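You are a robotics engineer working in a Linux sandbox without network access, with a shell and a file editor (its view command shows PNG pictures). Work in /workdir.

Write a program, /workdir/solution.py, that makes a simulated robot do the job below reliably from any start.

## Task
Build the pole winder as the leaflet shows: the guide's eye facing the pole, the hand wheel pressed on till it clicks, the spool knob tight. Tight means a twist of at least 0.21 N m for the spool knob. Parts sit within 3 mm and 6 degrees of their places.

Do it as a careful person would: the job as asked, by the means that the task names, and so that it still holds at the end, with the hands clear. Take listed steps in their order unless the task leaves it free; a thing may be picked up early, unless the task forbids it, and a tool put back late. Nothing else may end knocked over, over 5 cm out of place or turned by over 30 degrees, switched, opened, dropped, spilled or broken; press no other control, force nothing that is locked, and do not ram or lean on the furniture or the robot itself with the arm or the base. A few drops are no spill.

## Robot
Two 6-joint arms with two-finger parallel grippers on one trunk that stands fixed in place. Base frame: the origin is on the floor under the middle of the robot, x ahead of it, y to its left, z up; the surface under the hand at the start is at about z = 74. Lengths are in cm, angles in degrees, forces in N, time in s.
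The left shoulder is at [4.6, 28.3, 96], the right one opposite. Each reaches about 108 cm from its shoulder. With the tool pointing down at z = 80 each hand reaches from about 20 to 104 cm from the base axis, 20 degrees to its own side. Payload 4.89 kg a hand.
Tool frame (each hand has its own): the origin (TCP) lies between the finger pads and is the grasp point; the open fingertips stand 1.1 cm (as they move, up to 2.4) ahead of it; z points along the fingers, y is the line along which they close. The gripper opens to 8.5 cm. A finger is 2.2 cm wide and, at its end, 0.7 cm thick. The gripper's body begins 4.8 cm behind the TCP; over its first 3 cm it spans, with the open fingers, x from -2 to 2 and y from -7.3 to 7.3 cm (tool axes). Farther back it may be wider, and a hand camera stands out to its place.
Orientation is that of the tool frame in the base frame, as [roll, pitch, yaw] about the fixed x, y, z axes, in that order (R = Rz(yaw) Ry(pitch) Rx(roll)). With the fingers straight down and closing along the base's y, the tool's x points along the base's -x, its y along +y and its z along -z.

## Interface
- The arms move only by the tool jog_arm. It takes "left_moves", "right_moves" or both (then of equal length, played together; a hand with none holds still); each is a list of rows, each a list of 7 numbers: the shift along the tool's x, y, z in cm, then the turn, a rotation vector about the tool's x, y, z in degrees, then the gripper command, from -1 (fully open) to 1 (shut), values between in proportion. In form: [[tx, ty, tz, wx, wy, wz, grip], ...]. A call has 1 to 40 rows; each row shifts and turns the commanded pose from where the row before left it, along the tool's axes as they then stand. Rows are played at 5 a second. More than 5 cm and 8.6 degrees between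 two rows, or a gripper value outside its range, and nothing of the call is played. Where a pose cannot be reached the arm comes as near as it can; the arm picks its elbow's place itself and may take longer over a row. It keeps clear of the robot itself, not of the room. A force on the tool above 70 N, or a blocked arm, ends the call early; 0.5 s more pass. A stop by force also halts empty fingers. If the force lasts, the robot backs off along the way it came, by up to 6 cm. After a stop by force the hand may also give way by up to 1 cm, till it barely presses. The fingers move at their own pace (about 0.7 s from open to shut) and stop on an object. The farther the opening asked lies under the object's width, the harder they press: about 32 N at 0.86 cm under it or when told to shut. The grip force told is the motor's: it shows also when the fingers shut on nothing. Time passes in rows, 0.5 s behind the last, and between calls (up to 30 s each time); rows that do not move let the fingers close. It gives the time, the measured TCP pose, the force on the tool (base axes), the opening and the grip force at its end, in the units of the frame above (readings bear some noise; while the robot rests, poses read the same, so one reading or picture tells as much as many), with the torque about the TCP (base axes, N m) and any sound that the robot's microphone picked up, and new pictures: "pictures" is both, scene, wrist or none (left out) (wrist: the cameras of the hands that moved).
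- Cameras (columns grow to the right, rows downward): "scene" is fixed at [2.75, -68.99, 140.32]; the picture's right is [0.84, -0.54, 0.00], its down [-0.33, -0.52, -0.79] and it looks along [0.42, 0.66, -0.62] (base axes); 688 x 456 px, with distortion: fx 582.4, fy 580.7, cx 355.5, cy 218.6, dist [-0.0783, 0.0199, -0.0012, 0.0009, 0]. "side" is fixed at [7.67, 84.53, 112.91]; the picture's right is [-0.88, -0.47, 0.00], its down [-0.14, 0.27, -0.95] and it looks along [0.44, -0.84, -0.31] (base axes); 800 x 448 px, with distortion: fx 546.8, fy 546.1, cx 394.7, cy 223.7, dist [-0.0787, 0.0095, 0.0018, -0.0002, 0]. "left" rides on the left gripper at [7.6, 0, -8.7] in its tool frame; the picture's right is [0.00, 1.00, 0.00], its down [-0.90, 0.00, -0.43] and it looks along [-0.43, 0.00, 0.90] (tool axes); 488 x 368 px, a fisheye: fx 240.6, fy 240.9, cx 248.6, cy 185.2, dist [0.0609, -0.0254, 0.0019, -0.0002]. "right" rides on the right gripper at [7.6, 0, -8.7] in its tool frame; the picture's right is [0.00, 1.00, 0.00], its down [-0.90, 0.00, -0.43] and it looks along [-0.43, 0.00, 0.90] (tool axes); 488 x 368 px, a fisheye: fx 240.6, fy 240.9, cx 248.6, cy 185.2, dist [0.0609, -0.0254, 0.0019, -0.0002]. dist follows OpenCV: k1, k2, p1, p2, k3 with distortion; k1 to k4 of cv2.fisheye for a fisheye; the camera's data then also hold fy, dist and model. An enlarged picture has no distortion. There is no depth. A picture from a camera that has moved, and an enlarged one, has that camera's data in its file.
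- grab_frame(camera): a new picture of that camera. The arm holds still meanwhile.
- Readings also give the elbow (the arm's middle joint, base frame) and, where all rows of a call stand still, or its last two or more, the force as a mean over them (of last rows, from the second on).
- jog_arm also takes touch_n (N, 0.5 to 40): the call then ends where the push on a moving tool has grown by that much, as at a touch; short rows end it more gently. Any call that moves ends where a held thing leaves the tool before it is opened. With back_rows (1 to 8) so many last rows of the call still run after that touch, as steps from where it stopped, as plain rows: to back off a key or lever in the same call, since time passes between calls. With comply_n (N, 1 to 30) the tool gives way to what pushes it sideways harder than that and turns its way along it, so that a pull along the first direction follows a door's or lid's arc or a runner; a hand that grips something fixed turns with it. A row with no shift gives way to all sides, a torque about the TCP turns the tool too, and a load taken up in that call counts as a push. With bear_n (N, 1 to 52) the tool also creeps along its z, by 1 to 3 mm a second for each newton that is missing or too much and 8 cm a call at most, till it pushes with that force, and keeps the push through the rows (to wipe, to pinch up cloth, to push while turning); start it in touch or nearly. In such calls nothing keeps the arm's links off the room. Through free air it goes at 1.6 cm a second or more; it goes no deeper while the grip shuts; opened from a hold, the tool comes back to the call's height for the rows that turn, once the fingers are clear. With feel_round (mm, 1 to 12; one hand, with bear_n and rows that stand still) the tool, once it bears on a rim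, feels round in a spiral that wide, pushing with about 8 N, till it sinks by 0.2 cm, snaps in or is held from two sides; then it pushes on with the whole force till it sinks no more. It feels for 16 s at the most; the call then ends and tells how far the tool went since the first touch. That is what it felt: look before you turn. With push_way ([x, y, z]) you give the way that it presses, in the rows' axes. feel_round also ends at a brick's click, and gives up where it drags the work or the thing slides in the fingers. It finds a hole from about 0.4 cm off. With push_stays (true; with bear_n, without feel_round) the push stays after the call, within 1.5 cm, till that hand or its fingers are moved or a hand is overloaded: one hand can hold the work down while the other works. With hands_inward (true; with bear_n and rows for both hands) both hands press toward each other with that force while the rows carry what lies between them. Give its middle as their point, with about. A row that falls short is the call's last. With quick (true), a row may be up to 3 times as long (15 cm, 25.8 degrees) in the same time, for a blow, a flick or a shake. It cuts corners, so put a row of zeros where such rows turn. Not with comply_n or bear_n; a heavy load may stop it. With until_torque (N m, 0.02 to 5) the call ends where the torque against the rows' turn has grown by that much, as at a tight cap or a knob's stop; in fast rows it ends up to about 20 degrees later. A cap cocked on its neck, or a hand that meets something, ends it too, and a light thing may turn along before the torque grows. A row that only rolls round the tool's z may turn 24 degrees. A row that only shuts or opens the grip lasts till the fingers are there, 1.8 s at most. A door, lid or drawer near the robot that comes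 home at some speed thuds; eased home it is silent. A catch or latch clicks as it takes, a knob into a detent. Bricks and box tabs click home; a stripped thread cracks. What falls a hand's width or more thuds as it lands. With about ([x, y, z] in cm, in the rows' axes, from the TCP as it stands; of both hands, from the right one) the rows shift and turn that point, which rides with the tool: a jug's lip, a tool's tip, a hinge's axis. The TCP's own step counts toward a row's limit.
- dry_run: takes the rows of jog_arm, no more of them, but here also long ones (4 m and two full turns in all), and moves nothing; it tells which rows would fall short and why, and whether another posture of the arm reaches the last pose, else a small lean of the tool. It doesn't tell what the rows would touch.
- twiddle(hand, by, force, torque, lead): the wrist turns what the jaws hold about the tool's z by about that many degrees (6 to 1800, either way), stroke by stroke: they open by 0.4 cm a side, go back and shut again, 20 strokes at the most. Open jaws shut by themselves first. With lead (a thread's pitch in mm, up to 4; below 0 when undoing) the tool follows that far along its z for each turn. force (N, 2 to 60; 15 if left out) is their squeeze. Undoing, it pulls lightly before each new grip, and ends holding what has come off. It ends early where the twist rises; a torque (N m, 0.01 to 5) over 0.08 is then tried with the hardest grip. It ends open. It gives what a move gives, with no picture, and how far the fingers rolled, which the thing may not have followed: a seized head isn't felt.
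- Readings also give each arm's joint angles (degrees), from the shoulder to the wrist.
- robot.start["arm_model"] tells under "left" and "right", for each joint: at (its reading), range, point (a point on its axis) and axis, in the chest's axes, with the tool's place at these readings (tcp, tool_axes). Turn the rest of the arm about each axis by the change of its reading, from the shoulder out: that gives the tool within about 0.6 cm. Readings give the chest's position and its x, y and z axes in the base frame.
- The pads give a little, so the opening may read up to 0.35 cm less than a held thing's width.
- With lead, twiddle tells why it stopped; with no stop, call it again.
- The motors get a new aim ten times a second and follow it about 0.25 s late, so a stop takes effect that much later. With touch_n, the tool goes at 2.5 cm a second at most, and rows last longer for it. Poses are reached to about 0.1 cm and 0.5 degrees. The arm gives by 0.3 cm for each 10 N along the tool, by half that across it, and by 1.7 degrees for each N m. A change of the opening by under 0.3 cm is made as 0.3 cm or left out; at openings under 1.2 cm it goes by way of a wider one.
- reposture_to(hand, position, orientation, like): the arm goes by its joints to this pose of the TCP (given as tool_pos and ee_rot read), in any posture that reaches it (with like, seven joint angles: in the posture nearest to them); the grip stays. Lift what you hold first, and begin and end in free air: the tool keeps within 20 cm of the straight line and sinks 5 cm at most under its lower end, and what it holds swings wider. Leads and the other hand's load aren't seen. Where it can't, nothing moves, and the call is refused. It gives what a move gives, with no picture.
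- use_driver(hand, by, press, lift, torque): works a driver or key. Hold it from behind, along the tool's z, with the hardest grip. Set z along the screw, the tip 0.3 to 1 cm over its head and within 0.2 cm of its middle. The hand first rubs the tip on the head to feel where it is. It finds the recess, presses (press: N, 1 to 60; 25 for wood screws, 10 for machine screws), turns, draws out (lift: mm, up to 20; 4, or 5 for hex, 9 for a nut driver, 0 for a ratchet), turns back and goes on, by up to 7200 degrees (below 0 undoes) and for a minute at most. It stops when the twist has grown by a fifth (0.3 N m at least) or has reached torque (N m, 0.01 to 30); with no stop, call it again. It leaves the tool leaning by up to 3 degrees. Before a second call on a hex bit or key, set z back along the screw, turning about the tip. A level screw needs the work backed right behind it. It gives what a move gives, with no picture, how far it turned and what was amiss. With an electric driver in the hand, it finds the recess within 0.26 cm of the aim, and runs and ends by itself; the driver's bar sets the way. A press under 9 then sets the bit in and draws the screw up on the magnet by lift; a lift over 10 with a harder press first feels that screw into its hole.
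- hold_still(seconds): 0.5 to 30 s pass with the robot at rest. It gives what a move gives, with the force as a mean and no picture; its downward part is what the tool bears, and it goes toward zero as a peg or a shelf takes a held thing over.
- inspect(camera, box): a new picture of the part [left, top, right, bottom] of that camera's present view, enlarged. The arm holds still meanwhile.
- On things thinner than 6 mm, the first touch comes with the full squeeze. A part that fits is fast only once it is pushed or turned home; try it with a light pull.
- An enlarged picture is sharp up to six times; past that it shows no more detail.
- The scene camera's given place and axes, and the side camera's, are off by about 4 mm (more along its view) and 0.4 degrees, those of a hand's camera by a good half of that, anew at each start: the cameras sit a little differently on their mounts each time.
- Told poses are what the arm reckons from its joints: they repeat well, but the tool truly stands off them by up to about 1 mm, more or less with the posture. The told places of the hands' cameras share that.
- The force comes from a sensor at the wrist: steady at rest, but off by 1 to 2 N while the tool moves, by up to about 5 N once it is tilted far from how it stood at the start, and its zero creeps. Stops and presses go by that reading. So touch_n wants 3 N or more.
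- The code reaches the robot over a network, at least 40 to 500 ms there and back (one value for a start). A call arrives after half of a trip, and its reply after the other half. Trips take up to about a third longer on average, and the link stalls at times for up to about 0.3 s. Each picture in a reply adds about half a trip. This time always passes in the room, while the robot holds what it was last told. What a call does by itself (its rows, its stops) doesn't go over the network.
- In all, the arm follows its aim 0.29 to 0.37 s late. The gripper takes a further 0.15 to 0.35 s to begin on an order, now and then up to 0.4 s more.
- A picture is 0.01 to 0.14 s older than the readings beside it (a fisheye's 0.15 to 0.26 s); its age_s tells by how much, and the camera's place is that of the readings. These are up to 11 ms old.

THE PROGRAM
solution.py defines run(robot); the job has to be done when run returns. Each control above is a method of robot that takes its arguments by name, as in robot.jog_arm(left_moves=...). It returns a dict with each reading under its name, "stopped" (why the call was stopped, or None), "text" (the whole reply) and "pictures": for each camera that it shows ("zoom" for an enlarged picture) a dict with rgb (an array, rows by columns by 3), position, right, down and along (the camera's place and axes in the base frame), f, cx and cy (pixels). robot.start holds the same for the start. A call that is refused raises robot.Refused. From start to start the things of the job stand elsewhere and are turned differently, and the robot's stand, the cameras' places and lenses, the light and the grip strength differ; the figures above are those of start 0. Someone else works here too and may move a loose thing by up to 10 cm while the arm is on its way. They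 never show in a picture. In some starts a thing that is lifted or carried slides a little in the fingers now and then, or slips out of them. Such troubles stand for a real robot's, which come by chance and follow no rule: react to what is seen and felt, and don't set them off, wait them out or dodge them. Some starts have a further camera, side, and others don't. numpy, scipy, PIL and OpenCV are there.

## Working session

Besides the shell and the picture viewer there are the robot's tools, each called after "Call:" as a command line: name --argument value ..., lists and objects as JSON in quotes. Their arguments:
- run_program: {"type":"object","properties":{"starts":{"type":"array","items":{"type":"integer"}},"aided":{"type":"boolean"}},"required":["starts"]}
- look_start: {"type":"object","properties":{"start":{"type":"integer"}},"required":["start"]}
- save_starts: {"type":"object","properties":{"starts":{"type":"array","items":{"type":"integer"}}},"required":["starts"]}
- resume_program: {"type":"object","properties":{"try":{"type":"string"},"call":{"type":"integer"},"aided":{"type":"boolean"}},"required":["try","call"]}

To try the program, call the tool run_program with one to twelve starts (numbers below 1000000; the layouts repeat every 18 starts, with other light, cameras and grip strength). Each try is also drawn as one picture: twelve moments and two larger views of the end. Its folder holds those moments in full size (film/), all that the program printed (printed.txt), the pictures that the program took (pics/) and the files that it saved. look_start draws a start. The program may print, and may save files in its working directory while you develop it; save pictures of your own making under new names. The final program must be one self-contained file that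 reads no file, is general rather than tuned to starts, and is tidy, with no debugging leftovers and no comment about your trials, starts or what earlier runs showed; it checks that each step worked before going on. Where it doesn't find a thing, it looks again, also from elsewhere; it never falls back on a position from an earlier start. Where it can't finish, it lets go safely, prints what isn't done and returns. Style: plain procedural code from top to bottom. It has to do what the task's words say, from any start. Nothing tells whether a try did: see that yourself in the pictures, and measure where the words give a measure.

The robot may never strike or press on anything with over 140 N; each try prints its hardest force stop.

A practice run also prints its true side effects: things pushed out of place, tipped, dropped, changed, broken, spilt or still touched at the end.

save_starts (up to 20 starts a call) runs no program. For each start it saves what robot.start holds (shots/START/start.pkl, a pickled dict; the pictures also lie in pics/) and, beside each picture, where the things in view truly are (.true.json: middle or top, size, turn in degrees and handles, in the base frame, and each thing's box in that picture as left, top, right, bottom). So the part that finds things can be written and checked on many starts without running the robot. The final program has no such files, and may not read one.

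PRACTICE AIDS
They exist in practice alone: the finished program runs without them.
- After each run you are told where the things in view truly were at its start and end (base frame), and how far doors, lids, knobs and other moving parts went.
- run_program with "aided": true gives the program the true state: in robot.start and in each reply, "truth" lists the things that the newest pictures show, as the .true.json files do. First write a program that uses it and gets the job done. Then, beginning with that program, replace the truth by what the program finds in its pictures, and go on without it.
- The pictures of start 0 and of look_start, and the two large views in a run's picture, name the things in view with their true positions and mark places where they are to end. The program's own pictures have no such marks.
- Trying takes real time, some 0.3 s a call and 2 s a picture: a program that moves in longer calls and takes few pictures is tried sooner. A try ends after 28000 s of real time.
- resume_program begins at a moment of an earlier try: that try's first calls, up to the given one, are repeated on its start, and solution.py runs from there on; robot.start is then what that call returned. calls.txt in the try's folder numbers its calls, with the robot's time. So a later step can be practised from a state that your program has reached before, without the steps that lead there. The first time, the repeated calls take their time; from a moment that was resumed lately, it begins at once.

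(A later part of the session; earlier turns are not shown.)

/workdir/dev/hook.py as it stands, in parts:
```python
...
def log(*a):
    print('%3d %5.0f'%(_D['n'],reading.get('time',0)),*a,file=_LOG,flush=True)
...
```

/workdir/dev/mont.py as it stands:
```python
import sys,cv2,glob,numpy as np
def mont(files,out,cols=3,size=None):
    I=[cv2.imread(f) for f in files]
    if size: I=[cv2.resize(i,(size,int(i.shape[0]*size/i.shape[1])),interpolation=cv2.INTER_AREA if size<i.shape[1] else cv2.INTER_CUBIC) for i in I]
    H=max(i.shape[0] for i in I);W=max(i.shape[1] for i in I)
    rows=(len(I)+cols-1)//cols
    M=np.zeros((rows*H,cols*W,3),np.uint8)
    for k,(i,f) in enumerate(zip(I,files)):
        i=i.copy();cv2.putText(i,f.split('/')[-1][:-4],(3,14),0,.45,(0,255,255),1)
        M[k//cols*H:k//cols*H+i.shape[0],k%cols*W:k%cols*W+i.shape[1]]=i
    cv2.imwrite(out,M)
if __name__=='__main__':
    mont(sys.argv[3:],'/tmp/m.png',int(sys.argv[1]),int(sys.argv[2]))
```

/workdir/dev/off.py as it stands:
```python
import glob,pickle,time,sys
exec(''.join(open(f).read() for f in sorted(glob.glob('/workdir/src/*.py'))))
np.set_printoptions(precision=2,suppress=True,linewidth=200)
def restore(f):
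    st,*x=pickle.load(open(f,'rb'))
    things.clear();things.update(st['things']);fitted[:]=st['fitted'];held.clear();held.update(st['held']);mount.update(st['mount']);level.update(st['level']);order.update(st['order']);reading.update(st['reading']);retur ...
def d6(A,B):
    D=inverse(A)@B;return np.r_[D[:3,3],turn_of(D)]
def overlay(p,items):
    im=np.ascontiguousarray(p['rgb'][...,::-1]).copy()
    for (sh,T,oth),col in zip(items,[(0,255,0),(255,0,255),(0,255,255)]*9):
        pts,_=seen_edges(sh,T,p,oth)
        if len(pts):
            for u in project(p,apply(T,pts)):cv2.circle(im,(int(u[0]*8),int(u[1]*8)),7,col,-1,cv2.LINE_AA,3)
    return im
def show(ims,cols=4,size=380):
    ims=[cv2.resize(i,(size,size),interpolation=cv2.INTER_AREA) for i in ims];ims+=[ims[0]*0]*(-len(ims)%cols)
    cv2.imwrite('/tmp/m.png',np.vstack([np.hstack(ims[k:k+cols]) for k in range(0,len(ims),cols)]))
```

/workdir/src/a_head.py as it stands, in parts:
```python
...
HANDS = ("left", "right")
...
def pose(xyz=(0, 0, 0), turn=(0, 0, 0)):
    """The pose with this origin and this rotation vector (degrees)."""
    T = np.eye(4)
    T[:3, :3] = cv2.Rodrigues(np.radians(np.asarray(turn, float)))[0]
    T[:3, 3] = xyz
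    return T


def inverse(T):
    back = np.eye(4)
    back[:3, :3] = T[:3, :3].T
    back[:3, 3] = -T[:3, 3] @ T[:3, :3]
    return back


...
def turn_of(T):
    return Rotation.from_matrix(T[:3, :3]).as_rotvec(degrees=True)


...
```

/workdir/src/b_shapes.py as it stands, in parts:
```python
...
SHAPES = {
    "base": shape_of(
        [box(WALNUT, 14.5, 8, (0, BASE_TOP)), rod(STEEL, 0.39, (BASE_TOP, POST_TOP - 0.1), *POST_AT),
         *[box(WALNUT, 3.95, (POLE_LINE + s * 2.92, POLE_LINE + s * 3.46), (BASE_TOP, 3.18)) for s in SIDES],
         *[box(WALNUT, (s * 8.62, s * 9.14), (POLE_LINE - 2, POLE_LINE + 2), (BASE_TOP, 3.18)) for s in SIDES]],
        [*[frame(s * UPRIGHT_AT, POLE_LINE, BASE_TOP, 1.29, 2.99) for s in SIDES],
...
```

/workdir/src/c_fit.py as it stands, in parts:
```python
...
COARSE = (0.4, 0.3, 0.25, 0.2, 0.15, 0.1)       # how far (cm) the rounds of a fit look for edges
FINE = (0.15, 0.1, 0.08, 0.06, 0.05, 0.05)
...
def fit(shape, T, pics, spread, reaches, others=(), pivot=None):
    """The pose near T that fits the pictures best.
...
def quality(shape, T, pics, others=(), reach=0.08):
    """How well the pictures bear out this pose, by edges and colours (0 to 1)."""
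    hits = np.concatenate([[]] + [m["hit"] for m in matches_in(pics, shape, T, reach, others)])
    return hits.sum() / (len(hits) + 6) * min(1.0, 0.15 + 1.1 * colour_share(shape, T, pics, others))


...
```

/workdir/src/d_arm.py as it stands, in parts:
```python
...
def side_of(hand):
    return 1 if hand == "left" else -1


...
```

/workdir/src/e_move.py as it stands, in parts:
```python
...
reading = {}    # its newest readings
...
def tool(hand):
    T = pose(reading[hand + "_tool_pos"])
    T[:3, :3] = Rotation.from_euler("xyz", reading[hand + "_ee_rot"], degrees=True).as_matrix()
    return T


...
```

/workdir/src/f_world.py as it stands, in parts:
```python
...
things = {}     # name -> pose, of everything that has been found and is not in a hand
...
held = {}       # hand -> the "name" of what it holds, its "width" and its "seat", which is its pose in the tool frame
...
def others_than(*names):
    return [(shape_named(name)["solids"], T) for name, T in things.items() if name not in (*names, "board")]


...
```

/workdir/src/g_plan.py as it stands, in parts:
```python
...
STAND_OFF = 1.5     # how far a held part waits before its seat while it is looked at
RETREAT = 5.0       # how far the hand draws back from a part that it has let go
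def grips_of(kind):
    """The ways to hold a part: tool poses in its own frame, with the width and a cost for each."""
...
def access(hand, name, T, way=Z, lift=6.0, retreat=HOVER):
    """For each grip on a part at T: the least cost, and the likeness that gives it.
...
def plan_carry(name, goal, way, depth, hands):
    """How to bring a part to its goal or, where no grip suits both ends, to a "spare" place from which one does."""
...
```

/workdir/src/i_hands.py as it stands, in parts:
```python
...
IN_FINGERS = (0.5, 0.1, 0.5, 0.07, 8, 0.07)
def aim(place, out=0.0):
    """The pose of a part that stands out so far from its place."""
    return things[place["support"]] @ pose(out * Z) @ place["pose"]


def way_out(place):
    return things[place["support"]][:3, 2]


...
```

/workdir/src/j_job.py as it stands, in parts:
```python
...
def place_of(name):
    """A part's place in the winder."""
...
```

View /workdir/runs/020_start63/film.png

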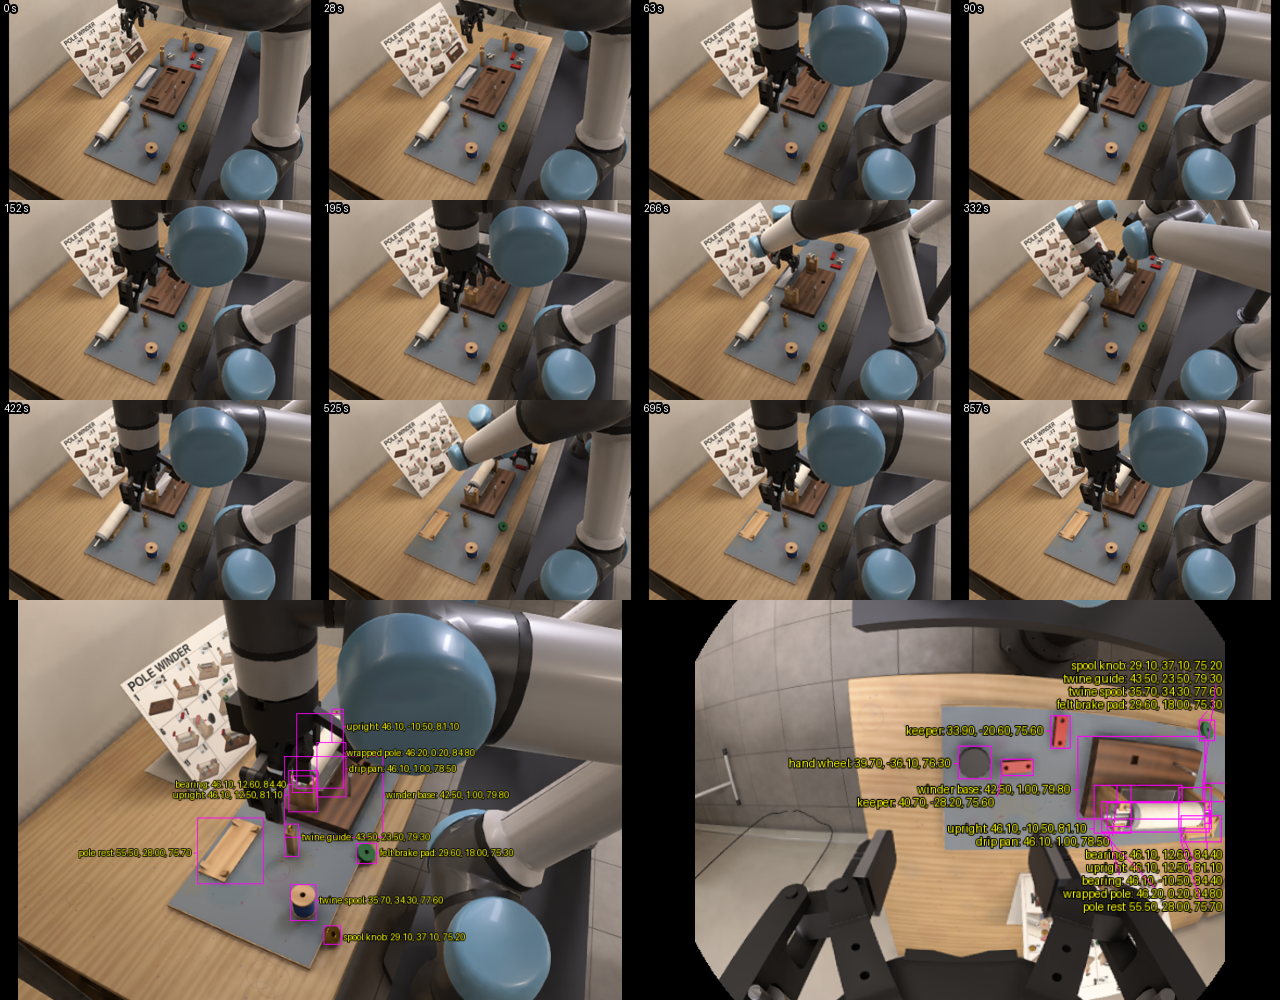

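```bash
cd /workdir && cat > /tmp/t.py <<'E'
exec(open('dev/off.py').read())
restore('runs/020_start63/dbg/168_stepkeeper1.pkl')
def settool(h,T,w=8.5):
    reading[h+'_tool_pos']=T[:3,3];reading[h+'_ee_rot']=Rotation.from_matrix(T[:3,:3]).as_euler('xyz',degrees=True);reading[h+'_width']=w
for h in HANDS:settool(h,pose((34, side_of(h) * 50, 112), 180 * Y))
name='keeper 1';pl=place_of(name);G=aim(pl);way=way_out(pl)
print(G[:3,3],things[name][:3,3],things['keeper 2'][:3,3])
g,w,c=grips_of('keeper')
for h in HANDS:
    t=access(h,name,things[name])[0];p=access(h,name,G,way,pl['depth']+STAND_OFF,RETREAT)[0]
    print(h,'take',np.isfinite(t).sum(),t.min(),'put',np.isfinite(p).sum(),p.min(),'both',np.isfinite(t+p).sum())
    for k in np.nonzero(np.isfinite(p))[0][:12]:print('   put',k,w[k],g[k][:3,2],'%.1f'%p[k],'%.1f'%t[k])
p=plan_carry(name,G,way,pl['depth'],HANDS);print(p['spare'][:3,3],p['cost'],p['hand'])
S=p['spare']
for h in HANDS:
    t=access(h,name,S)[0];p=access(h,name,G,way,pl['depth']+STAND_OFF,RETREAT)[0]
    print(h,'take',np.isfinite(t).sum(),t.min(),'both',np.isfinite(t+p).sum(),(t+p).min())
E
python /tmp/t.py
```

```text
[46.08 12.53 85.56] [ 36.4  -19.99  74.93] [ 40.56 -28.21  74.93]
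left take 0 inf put 40 0.04717883287587021 both 0
   put 0 5.6 [ 0.  0. -1.] 0.0 inf
   put 1 5.6 [ 0.  0. -1.] 1.0 inf
   put 4 5.6 [-0.26  0.   -0.97] 0.2 inf
   put 5 5.6 [-0.26  0.   -0.97] 1.0 inf
   put 8 5.6 [-0.5   0.   -0.87] 0.8 inf
   put 9 5.6 [-0.5   0.   -0.87] 1.0 inf
   put 12 5.6 [-0.71  0.   -0.71] 2.9 inf
   put 40 5.6 [-0.5   0.    0.87] 1.0 inf
   put 44 5.6 [-0.26  0.    0.97] 0.5 inf
   put 45 5.6 [-0.26  0.    0.97] 1.5 inf
   put 48 5.6 [-0.  0.  1.] 1.0 inf
   put 49 5.6 [-0.  0.  1.] 1.2 inf
right take 20 0.14638246068282193 put 14 1.0299245994496888 both 0
   put 8 5.6 [-0.5   0.   -0.87] 1.0 inf
   put 9 5.6 [-0.5   0.   -0.87] 1.3 inf
   put 12 5.6 [-0.71  0.   -0.71] 1.9 inf
   put 40 5.6 [-0.5   0.    0.87] 1.2 inf
   put 56 5.6 [0.5  0.   0.87] 1.2 inf
   put 88 5.6 [ 0.5   0.   -0.87] 1.0 inf
   put 89 5.6 [ 0.5   0.   -0.87] 1.3 inf
   put 104 5.6 [-0.5   0.   -0.87] 1.0 inf
   put 105 5.6 [-0.5   0.   -0.87] 1.3 inf
   put 136 5.6 [-0.5   0.    0.87] 1.2 inf
   put 152 5.6 [0.5  0.   0.87] 1.2 inf
   put 180 5.6 [ 0.71  0.   -0.71] 1.9 inf
[ 33.77 -20.7   74.94] 6.133743657746731 right
left take 0 inf both 0 inf
right take 28 0.27603002994123355 both 4 2.130607837852243
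```

```bash
cd /workdir && sed -n '/^ 8[5-9]/,/^30[5-9]/p' runs/020_start55/log.txt | grep -v trace | cut -c1-150 | head -70; python dev/mont.py 3 400 runs/020_start55/dbg/101_sightpan_?.jpg runs/020_start55/dbg/*placedpan_?.jpg
```

```text
 88   275   refit upright 2  q 0.74 [ 0.01  0.01 -0.12  0.12  0.42  0.24]
 88   275 DONE upright 2 [-0.12  0.01  0.51]
 90   288 PLAN pan ('left', 'w', 5.6, 'cost 1.3', 'tilt 0', '') 1s
 92   294   last_look q 0.87 [-0.09  0.04  0.02 -0.   -0.03  0.74]
101   315   sight q 0.56 3 slip [ 3.59 -0.05 -0.14  0.64] w 5.61
102   321    . l  10 F [0. 0. 1.] w 5.61 10: touch 
119   352   slide_in True [-0.34  0.05  0.15 -0.02 -0.2  -0.08]
124   356   refit pan  q 0.74 [ 0.12 -0.   -0.13  0.96  4.97 -0.12]
131   373   refit base  q 0.54 [-0.24 -0.11 -0.01 -0.04  0.11  0.07]
131   373   refit pan  q 0.75 [-0.16 -0.01 -0.18  0.4   3.75 -0.15]
131   373 DONE pan [-0.18  0.16  3.78]
132   379 PLAN bearing 1 ('right', 'w', 2.94, 'cost 2.7', 'tilt 15', '') 0s
134   384   last_look q 0.95 [ 0.05  0.07  0.   -0.    0.    0.4 ]
139   398    . r  F [ 0. -1. -1.] w 0.0 8: the held thing left the tool {'heard': 'thud'}
139   398   travel failed right [76. 18. 90.]
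139   398    NOT holding 0.0 18.8
141   403 SEARCH bearing 1 [ 78.54 -19.16  74.91]
145   409 cand bearing 1 q 0.30/0.29 [ 80.1 -17.4  76. ] r 20 tilt 0  2s
149   418 cand bearing 1 q 0.41/0.00 [ 81.6 -15.8  76. ] r 3 tilt 0  1s
150   423 PLAN bearing 1 ('right', 'w', 2.94, 'cost 2.9', 'tilt 15', '') 0s
152   428   last_look q 0.49 [-0.07  0.02 -0.    0.    0.    4.07]
161   454   refit base  q 0.39 [-0.04  0.21  0.02  0.03  0.02  0.12]
161   454   sight q 0.58 3 slip [ 0.11 -0.17 -0.34 -7.24] w 2.97
172   483    . r  12 3 F [-1.  0.  2.] w 2.97 5: it sank and bears again, or is held from two sides {'nt since the first touch': [0.33, -0.16, -1.78]}
180   498   slide_in True [ 0.05  0.29  0.46 -0.17  1.31 -0.09]
185   503   refit base  q 0.39 [-0.01  0.    0.    0.03 -0.01  0.03]
185   503   refit bearing 1  q 0.58 [ 0.04  0.36 -0.33 -1.81 -0.95 -1.17]
192   522   refit base  q 0.48 [ 0.02  0.   -0.01  0.03  0.04 -0.14]
192   522   refit bearing 1  q 0.38 [ 0.01 -0.1   0.37  5.17 -0.41 -0.51]
193   530 PLAN bearing 1 ('left', 'w', 2.94, 'cost 0.4', 'tilt 5', '') 0s
195   535   last_look q 0.63 [  0.26   0.03  -0.13 -22.11  -3.64  -3.22]
204   556   refit base  q 0.61 [ 0.2  -0.07 -0.01  0.07  0.01 -0.19]
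204   556   sight q 0.48 3 slip [ 0.13 -0.11 -0.24  0.59] w 2.97
226   600   slide_in True [ 0.02  0.06  0.43 -0.15  0.17 -0.12]
231   605   refit bearing 1  q 0.42 [-0.17  0.22 -0.25  5.61  4.52 -6.75]
238   623   refit base  q 0.52 [-0.08 -0.01 -0.   -0.02  0.03  0.16]
238   623   refit bearing 1  q 0.41 [ 0.15 -0.2   0.26  0.45 -3.26 -0.27]
239   630 PLAN bearing 1 ('left', 'w', 2.94, 'cost 0.4', 'tilt 3', '') 0s
241   634   last_look q 0.59 [-0.26  0.92  0.01 -0.9   5.86  0.  ]
250   654   sight q 0.53 3 slip [ 0.16 -0.11 -0.26 12.51] w 2.97
268   692   slide_in True [-0.01  0.01  0.41 -0.29 -0.08 -0.36]
273   696   refit bearing 1  q 0.44 [-0.16  0.3  -0.14  7.28  3.45 -5.79]
280   715   refit base  q 0.50 [-0.07 -0.04  0.   -0.03  0.03  0.17]
280   715   refit bearing 1  q 0.41 [ 0.04  0.67  0.02 17.33 -0.6  -0.55]
281   722 PLAN bearing 1 ('left', 'w', 2.94, 'cost 0.7', 'tilt 2', '') 0s
283   726   last_look q 0.60 [ -0.12  -0.54   0.16 -34.84   1.52   2.25]
292   747   sight q 0.78 3 slip [-0.82 -0.24  0.88 71.49] w 2.97
301   780    . l  12 3 F [ 1. -4.  2.] w 2.97 5: it sank and bears again, or is held from two sides {'nt since the first touch': [0.09, 0.35, -2.25]}
302   782   slide_in True [ 0.08 -0.15  0.11 -0.78  0.68 -0.33]
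307   787   refit bearing 1  q 0.62 [ 0.1  -0.09 -0.02  2.52 -0.67  2.25]
```

View /tmp/m.png

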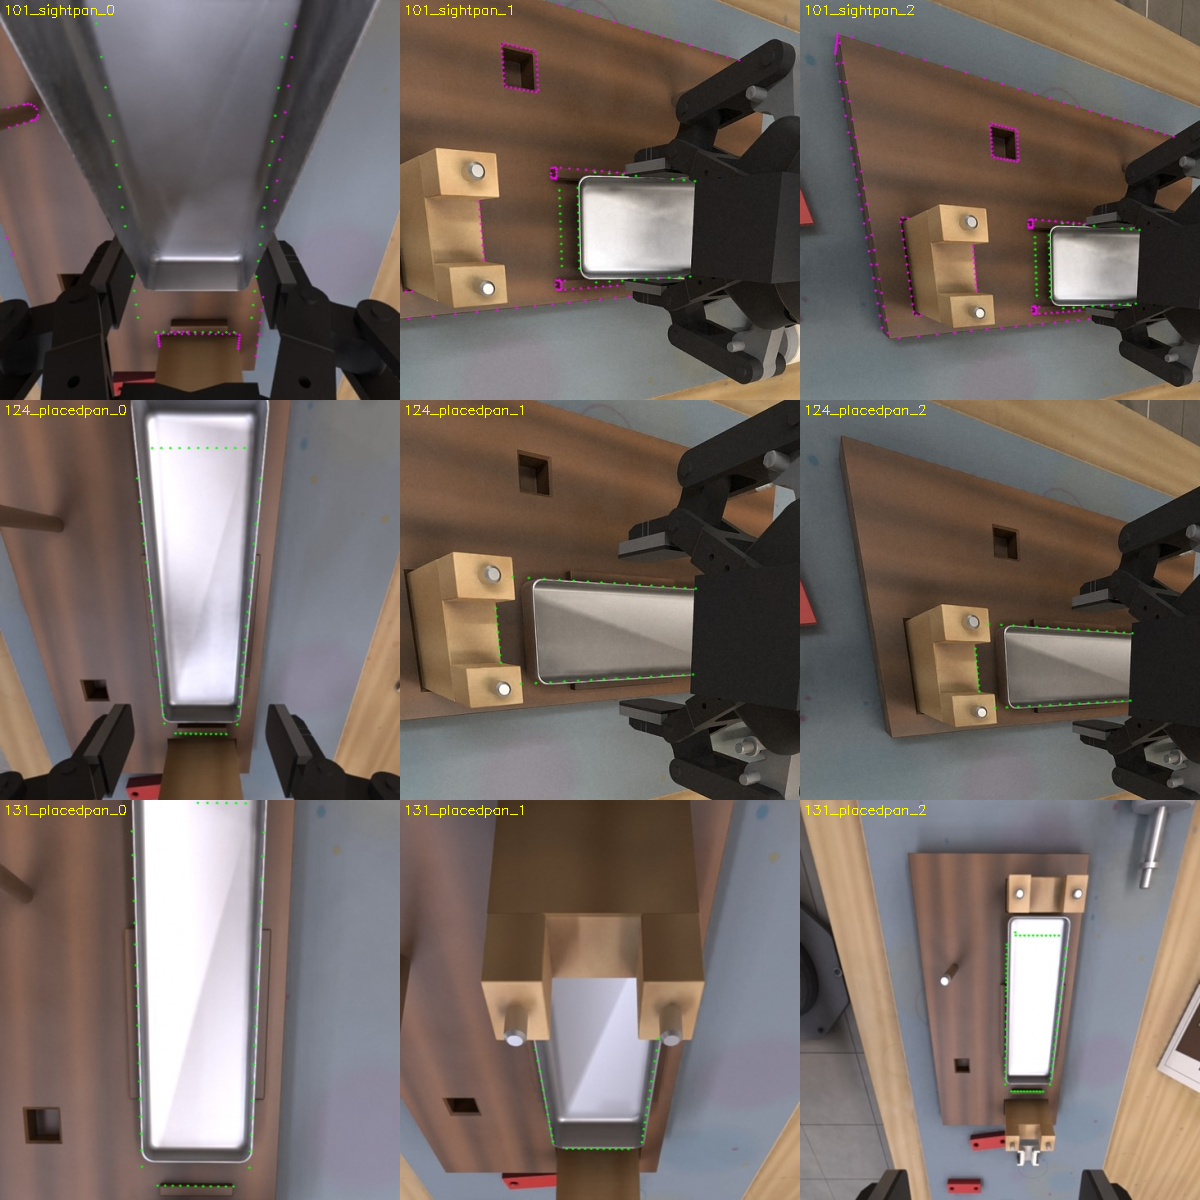

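```bash
cd /workdir && cat > /tmp/t.py <<'E'
exec(open('dev/off.py').read())
hand,pics=restore('runs/020_start55/dbg/101_sightpan.pkl')
sh=SHAPES['pan'];seat=held[hand]['seat'];o=others_than();T0=tool(hand)
print(d6(np.eye(4),seat), reading[hand+'_wrist_force'],reading[hand+'_moment'])
t=time.time();res=[]
for x in np.arange(0,7.1,.7):
  for z in (-1,-.5,0,.5,1):
    for a in range(-30,31,6):
        T=T0@pose((x,0,z),a*Y)@seat
        res.append((quality(sh,T,pics,o,.3),x,z,a))
res.sort(reverse=True);print(time.time()-t)
for q,x,z,a in res[:8]:
    T=fit(sh,T0@pose((x,0,z),a*Y)@seat,pics,IN_FINGERS,COARSE+FINE,o,T0)
    D=inverse(T0)@T@inverse(seat)
    print('%.2f'%q,x.round(1),z,a,'->','%.2f'%quality(sh,T,pics,o),D[:3,3],turn_of(D))
T=fit(sh,T0@pose((res[0][1],0,res[0][2]),res[0][3]*Y)@seat,pics,IN_FINGERS,COARSE+FINE,o,T0)
show([overlay(p,[(sh,T,o)]) for p in pics],3,400)
E
python /tmp/t.py
```

```text
[  0.     0.     2.95   0.   180.     0.  ] [-0.1, -0.4, 1.4] [0.14, 0.06, 0.02]
8.57729959487915
0.86 4.2 -1 18 -> 0.77 [ 3.82 -0.05 -1.67] [ 0.   22.61  0.  ]
0.83 4.2 0 12 -> 0.63 [4.31 0.   0.14] [-0.   10.8  -0.01]
0.82 5.6 0.5 30 -> 0.72 [5.66 0.06 0.55] [-0.02 30.4  -0.11]
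0.82 4.9 1 30 -> 0.72 [4.91 0.07 1.01] [-0.02 30.09 -0.1 ]
0.82 4.2 -1 24 -> 0.70 [ 4.42 -0.07 -0.66] [-0.01 26.17 -0.02]
0.81 4.9 0.5 18 -> 0.70 [4.81 0.17 0.63] [-0.01 18.13 -0.02]
0.81 4.2 -1 30 -> 0.67 [ 4.27  0.11 -0.88] [-0.01 27.98 -0.03]
0.81 4.2 -0.5 30 -> 0.72 [ 4.14 -0.01 -0.54] [ 0.   29.02  0.07]
```

View /tmp/m.png

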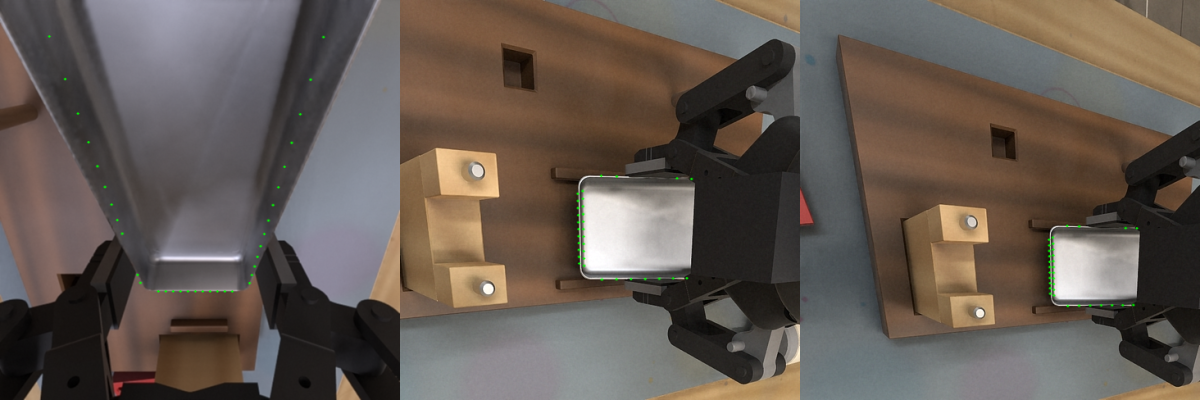

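```bash
cd /workdir && sed -i 's/for x in np.arange(0,7.1,.7)/for x in np.arange(-1,7.1,.7)/; s/for z in (-1,-.5,0,.5,1)/for z in np.arange(-2,3,.7)/; s/range(-30,31,6)/range(18,75,6)/' /tmp/t.py && sed -i 's/^T=fit(sh,T0@pose((res\[0\].*/T=max(F,key=lambda T:quality(sh,T,pics,o))/; s/^    D=inverse(T0)/    F.append(T);D=inverse(T0)/; s/^t=time.time();res=\[\]/t=time.time();res=[];F=[]/' /tmp/t.py && python /tmp/t.py; ls runs/020_start55/film | head -20
```

```text
[  0.     0.     2.95   0.   180.     0.  ] [-0.1, -0.4, 1.4] [0.14, 0.06, 0.02]
14.575976371765137
0.86 3.2 -2.0 30 -> 0.84 [ 3.16 -0.01 -2.27] [ 0.   28.8   0.13]
0.81 4.6 -0.6000000000000001 24 -> 0.70 [ 4.42 -0.07 -0.65] [-0.01 26.17 -0.02]
0.81 4.6 -0.6000000000000001 18 -> 0.75 [ 3.89 -0.04 -1.56] [ 0.   22.64 -0.02]
0.81 2.5 -2.0 30 -> 0.69 [ 2.75 -0.03 -2.04] [-0.   29.57  0.06]
0.80 3.9 1.5 42 -> 0.72 [3.36 0.06 1.91] [-0.03 30.98 -0.13]
0.80 4.6 0.7999999999999998 42 -> 0.69 [4.22 0.06 1.4 ] [-0.02 31.19 -0.12]
0.80 3.2 0.09999999999999964 18 -> 0.58 [ 3.2   0.01 -0.12] [-0.   18.03 -0.05]
0.79 3.9 -0.6000000000000001 18 -> 0.68 [ 4.07 -0.01 -0.55] [ 0.   15.67 -0.03]
00_0s.png
01_45s.png
02_82s.png
03_191s.png
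04_275s.png
05_384s.png
06_543s.png
07_758s.png
08_993s.png
09_1229s.png
10_1438s.png
11_1702s.png
```

View /tmp/m.png

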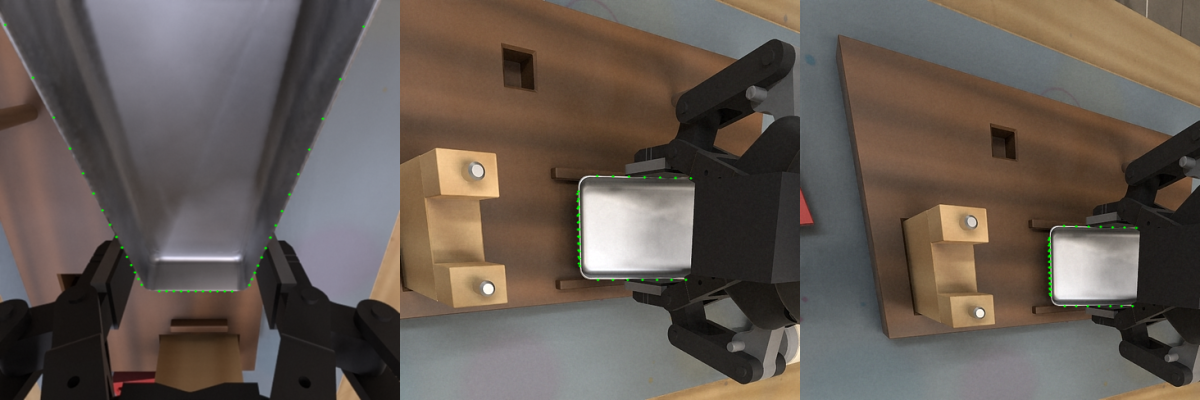

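```bash
cd /workdir && python dev/mont.py 4 300 runs/020_start55/dbg/{152_lookbearing1_0,161_sightbearing1_0,161_sightbearing1_1,185_placedbearing1_1,192_placedbearing1_0,192_placedbearing1_1,195_lookbearing1_0,292_sightbearing1_1}.jpg; cat > dev/stats.py <<'E'
import sys,re,glob,collections,numpy as np
S=collections.defaultdict(lambda:collections.defaultdict(list))
for f in sys.argv[1:]:
    part=None
    for l in open(f+'/log.txt'):
        w=l.split()
        if len(w)<3:continue
        if w[2]=='PLAN':part=w[3]
        num=lambda s:[float(x) for x in re.findall(r'-?\d+\.\d*',s)]
        if w[2]=='last_look':S[part]['look'].append(float(w[4]))
        if w[2]=='sight':S[part]['sight'].append(float(w[4]))
        if w[2]=='refit' and w[3]==part and 'NO' not in l:S[part]['placed'].append(num(l)[0])
        if w[2]=='DONE':
            o=num(l);S[part]['out'].append(o[0]);S[part]['beside'].append(o[1]);S[part]['turn'].append(o[2])
for p,d in S.items():
    print(p.ljust(8),*['%s %.2f %.2f %.2f %.2f |'%(k,*np.sort(v)[[0,1]],np.median(v),max(v)) if k in('look','sight','placed','out') else '%s %.2f %.2f |'%(k,*np.sort(v)[[-2,-1]]) for k,v in d.items()])
E
python dev/stats.py runs/019_* runs/020_start{56,57,61,63,67,68,70}
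```

```text
upright  look 0.32 0.85 0.91 0.94 | sight 0.67 0.69 0.75 0.80 | placed 0.66 0.69 0.78 0.86 | out -0.11 -0.10 -0.07 0.01 | beside 0.09 0.11 | turn 0.49 0.54 |
pan      look 0.79 0.83 0.86 0.89 | sight 0.70 0.70 0.74 0.91 | placed 0.84 0.85 0.88 0.92 | out -0.18 -0.12 0.00 0.09 | beside 0.10 0.11 | turn 1.69 2.09 |
bearing  look 0.01 0.02 0.88 0.94 | sight 0.50 0.56 0.76 0.86 | placed 0.55 0.59 0.81 0.86 | out 0.06 0.06 0.08 0.10 | beside 0.08 0.08 | turn 0.97 1.07 |
pole     look 0.69 0.70 0.76 0.83 | sight 0.56 0.56 0.64 0.72 | placed 0.65 0.65 0.70 0.85 | out -0.10 -0.09 -0.04 0.05 | beside 0.14 0.19 | turn 0.54 1.89 |
keeper   look 0.00 0.74 0.92 0.93 | sight 0.71 0.74 0.85 0.91 | placed 0.70 0.73 0.88 0.93 | out -0.17 -0.13 -0.03 0.07 | beside 0.11 0.14 | turn 1.41 1.45 |
wheel    look 0.80 0.81 0.82 0.87 | sight 0.51 0.52 0.67 0.78 | placed 0.52 0.61 0.76 0.84 | out -0.07 0.02 0.15 0.19 | beside 0.19 0.49 | turn 1.82 2.43 |
pad      look 0.82 0.83 0.88 0.89 | sight 0.57 0.62 0.68 0.79 | placed 0.69 0.81 0.88 0.91 | out -0.10 -0.08 0.03 0.20 | beside 0.08 0.10 | turn 4.04 4.84 |
spool    look 0.86 0.90 0.91 0.94 | sight 0.71 0.74 0.80 0.84 | placed 0.82 0.84 0.86 0.91 | out -0.02 0.01 0.02 0.06 | beside 0.06 0.06 | turn 0.16 0.38 |
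knob     look 0.66 0.68 0.83 0.90 | sight 0.49 0.60 0.83 0.88 | placed 0.74 0.79 0.88 0.91 | out -0.08 -0.06 -0.02 0.21 | beside 0.07 0.07 | turn 1.38 1.45 |
guide    look 0.67 0.72 0.81 0.89 | sight 0.57 0.59 0.72 0.85 | placed 0.37 0.70 0.77 0.91 | out -0.12 -0.08 -0.07 0.12 | beside 0.13 0.16 | turn 1.03 1.70 |
```

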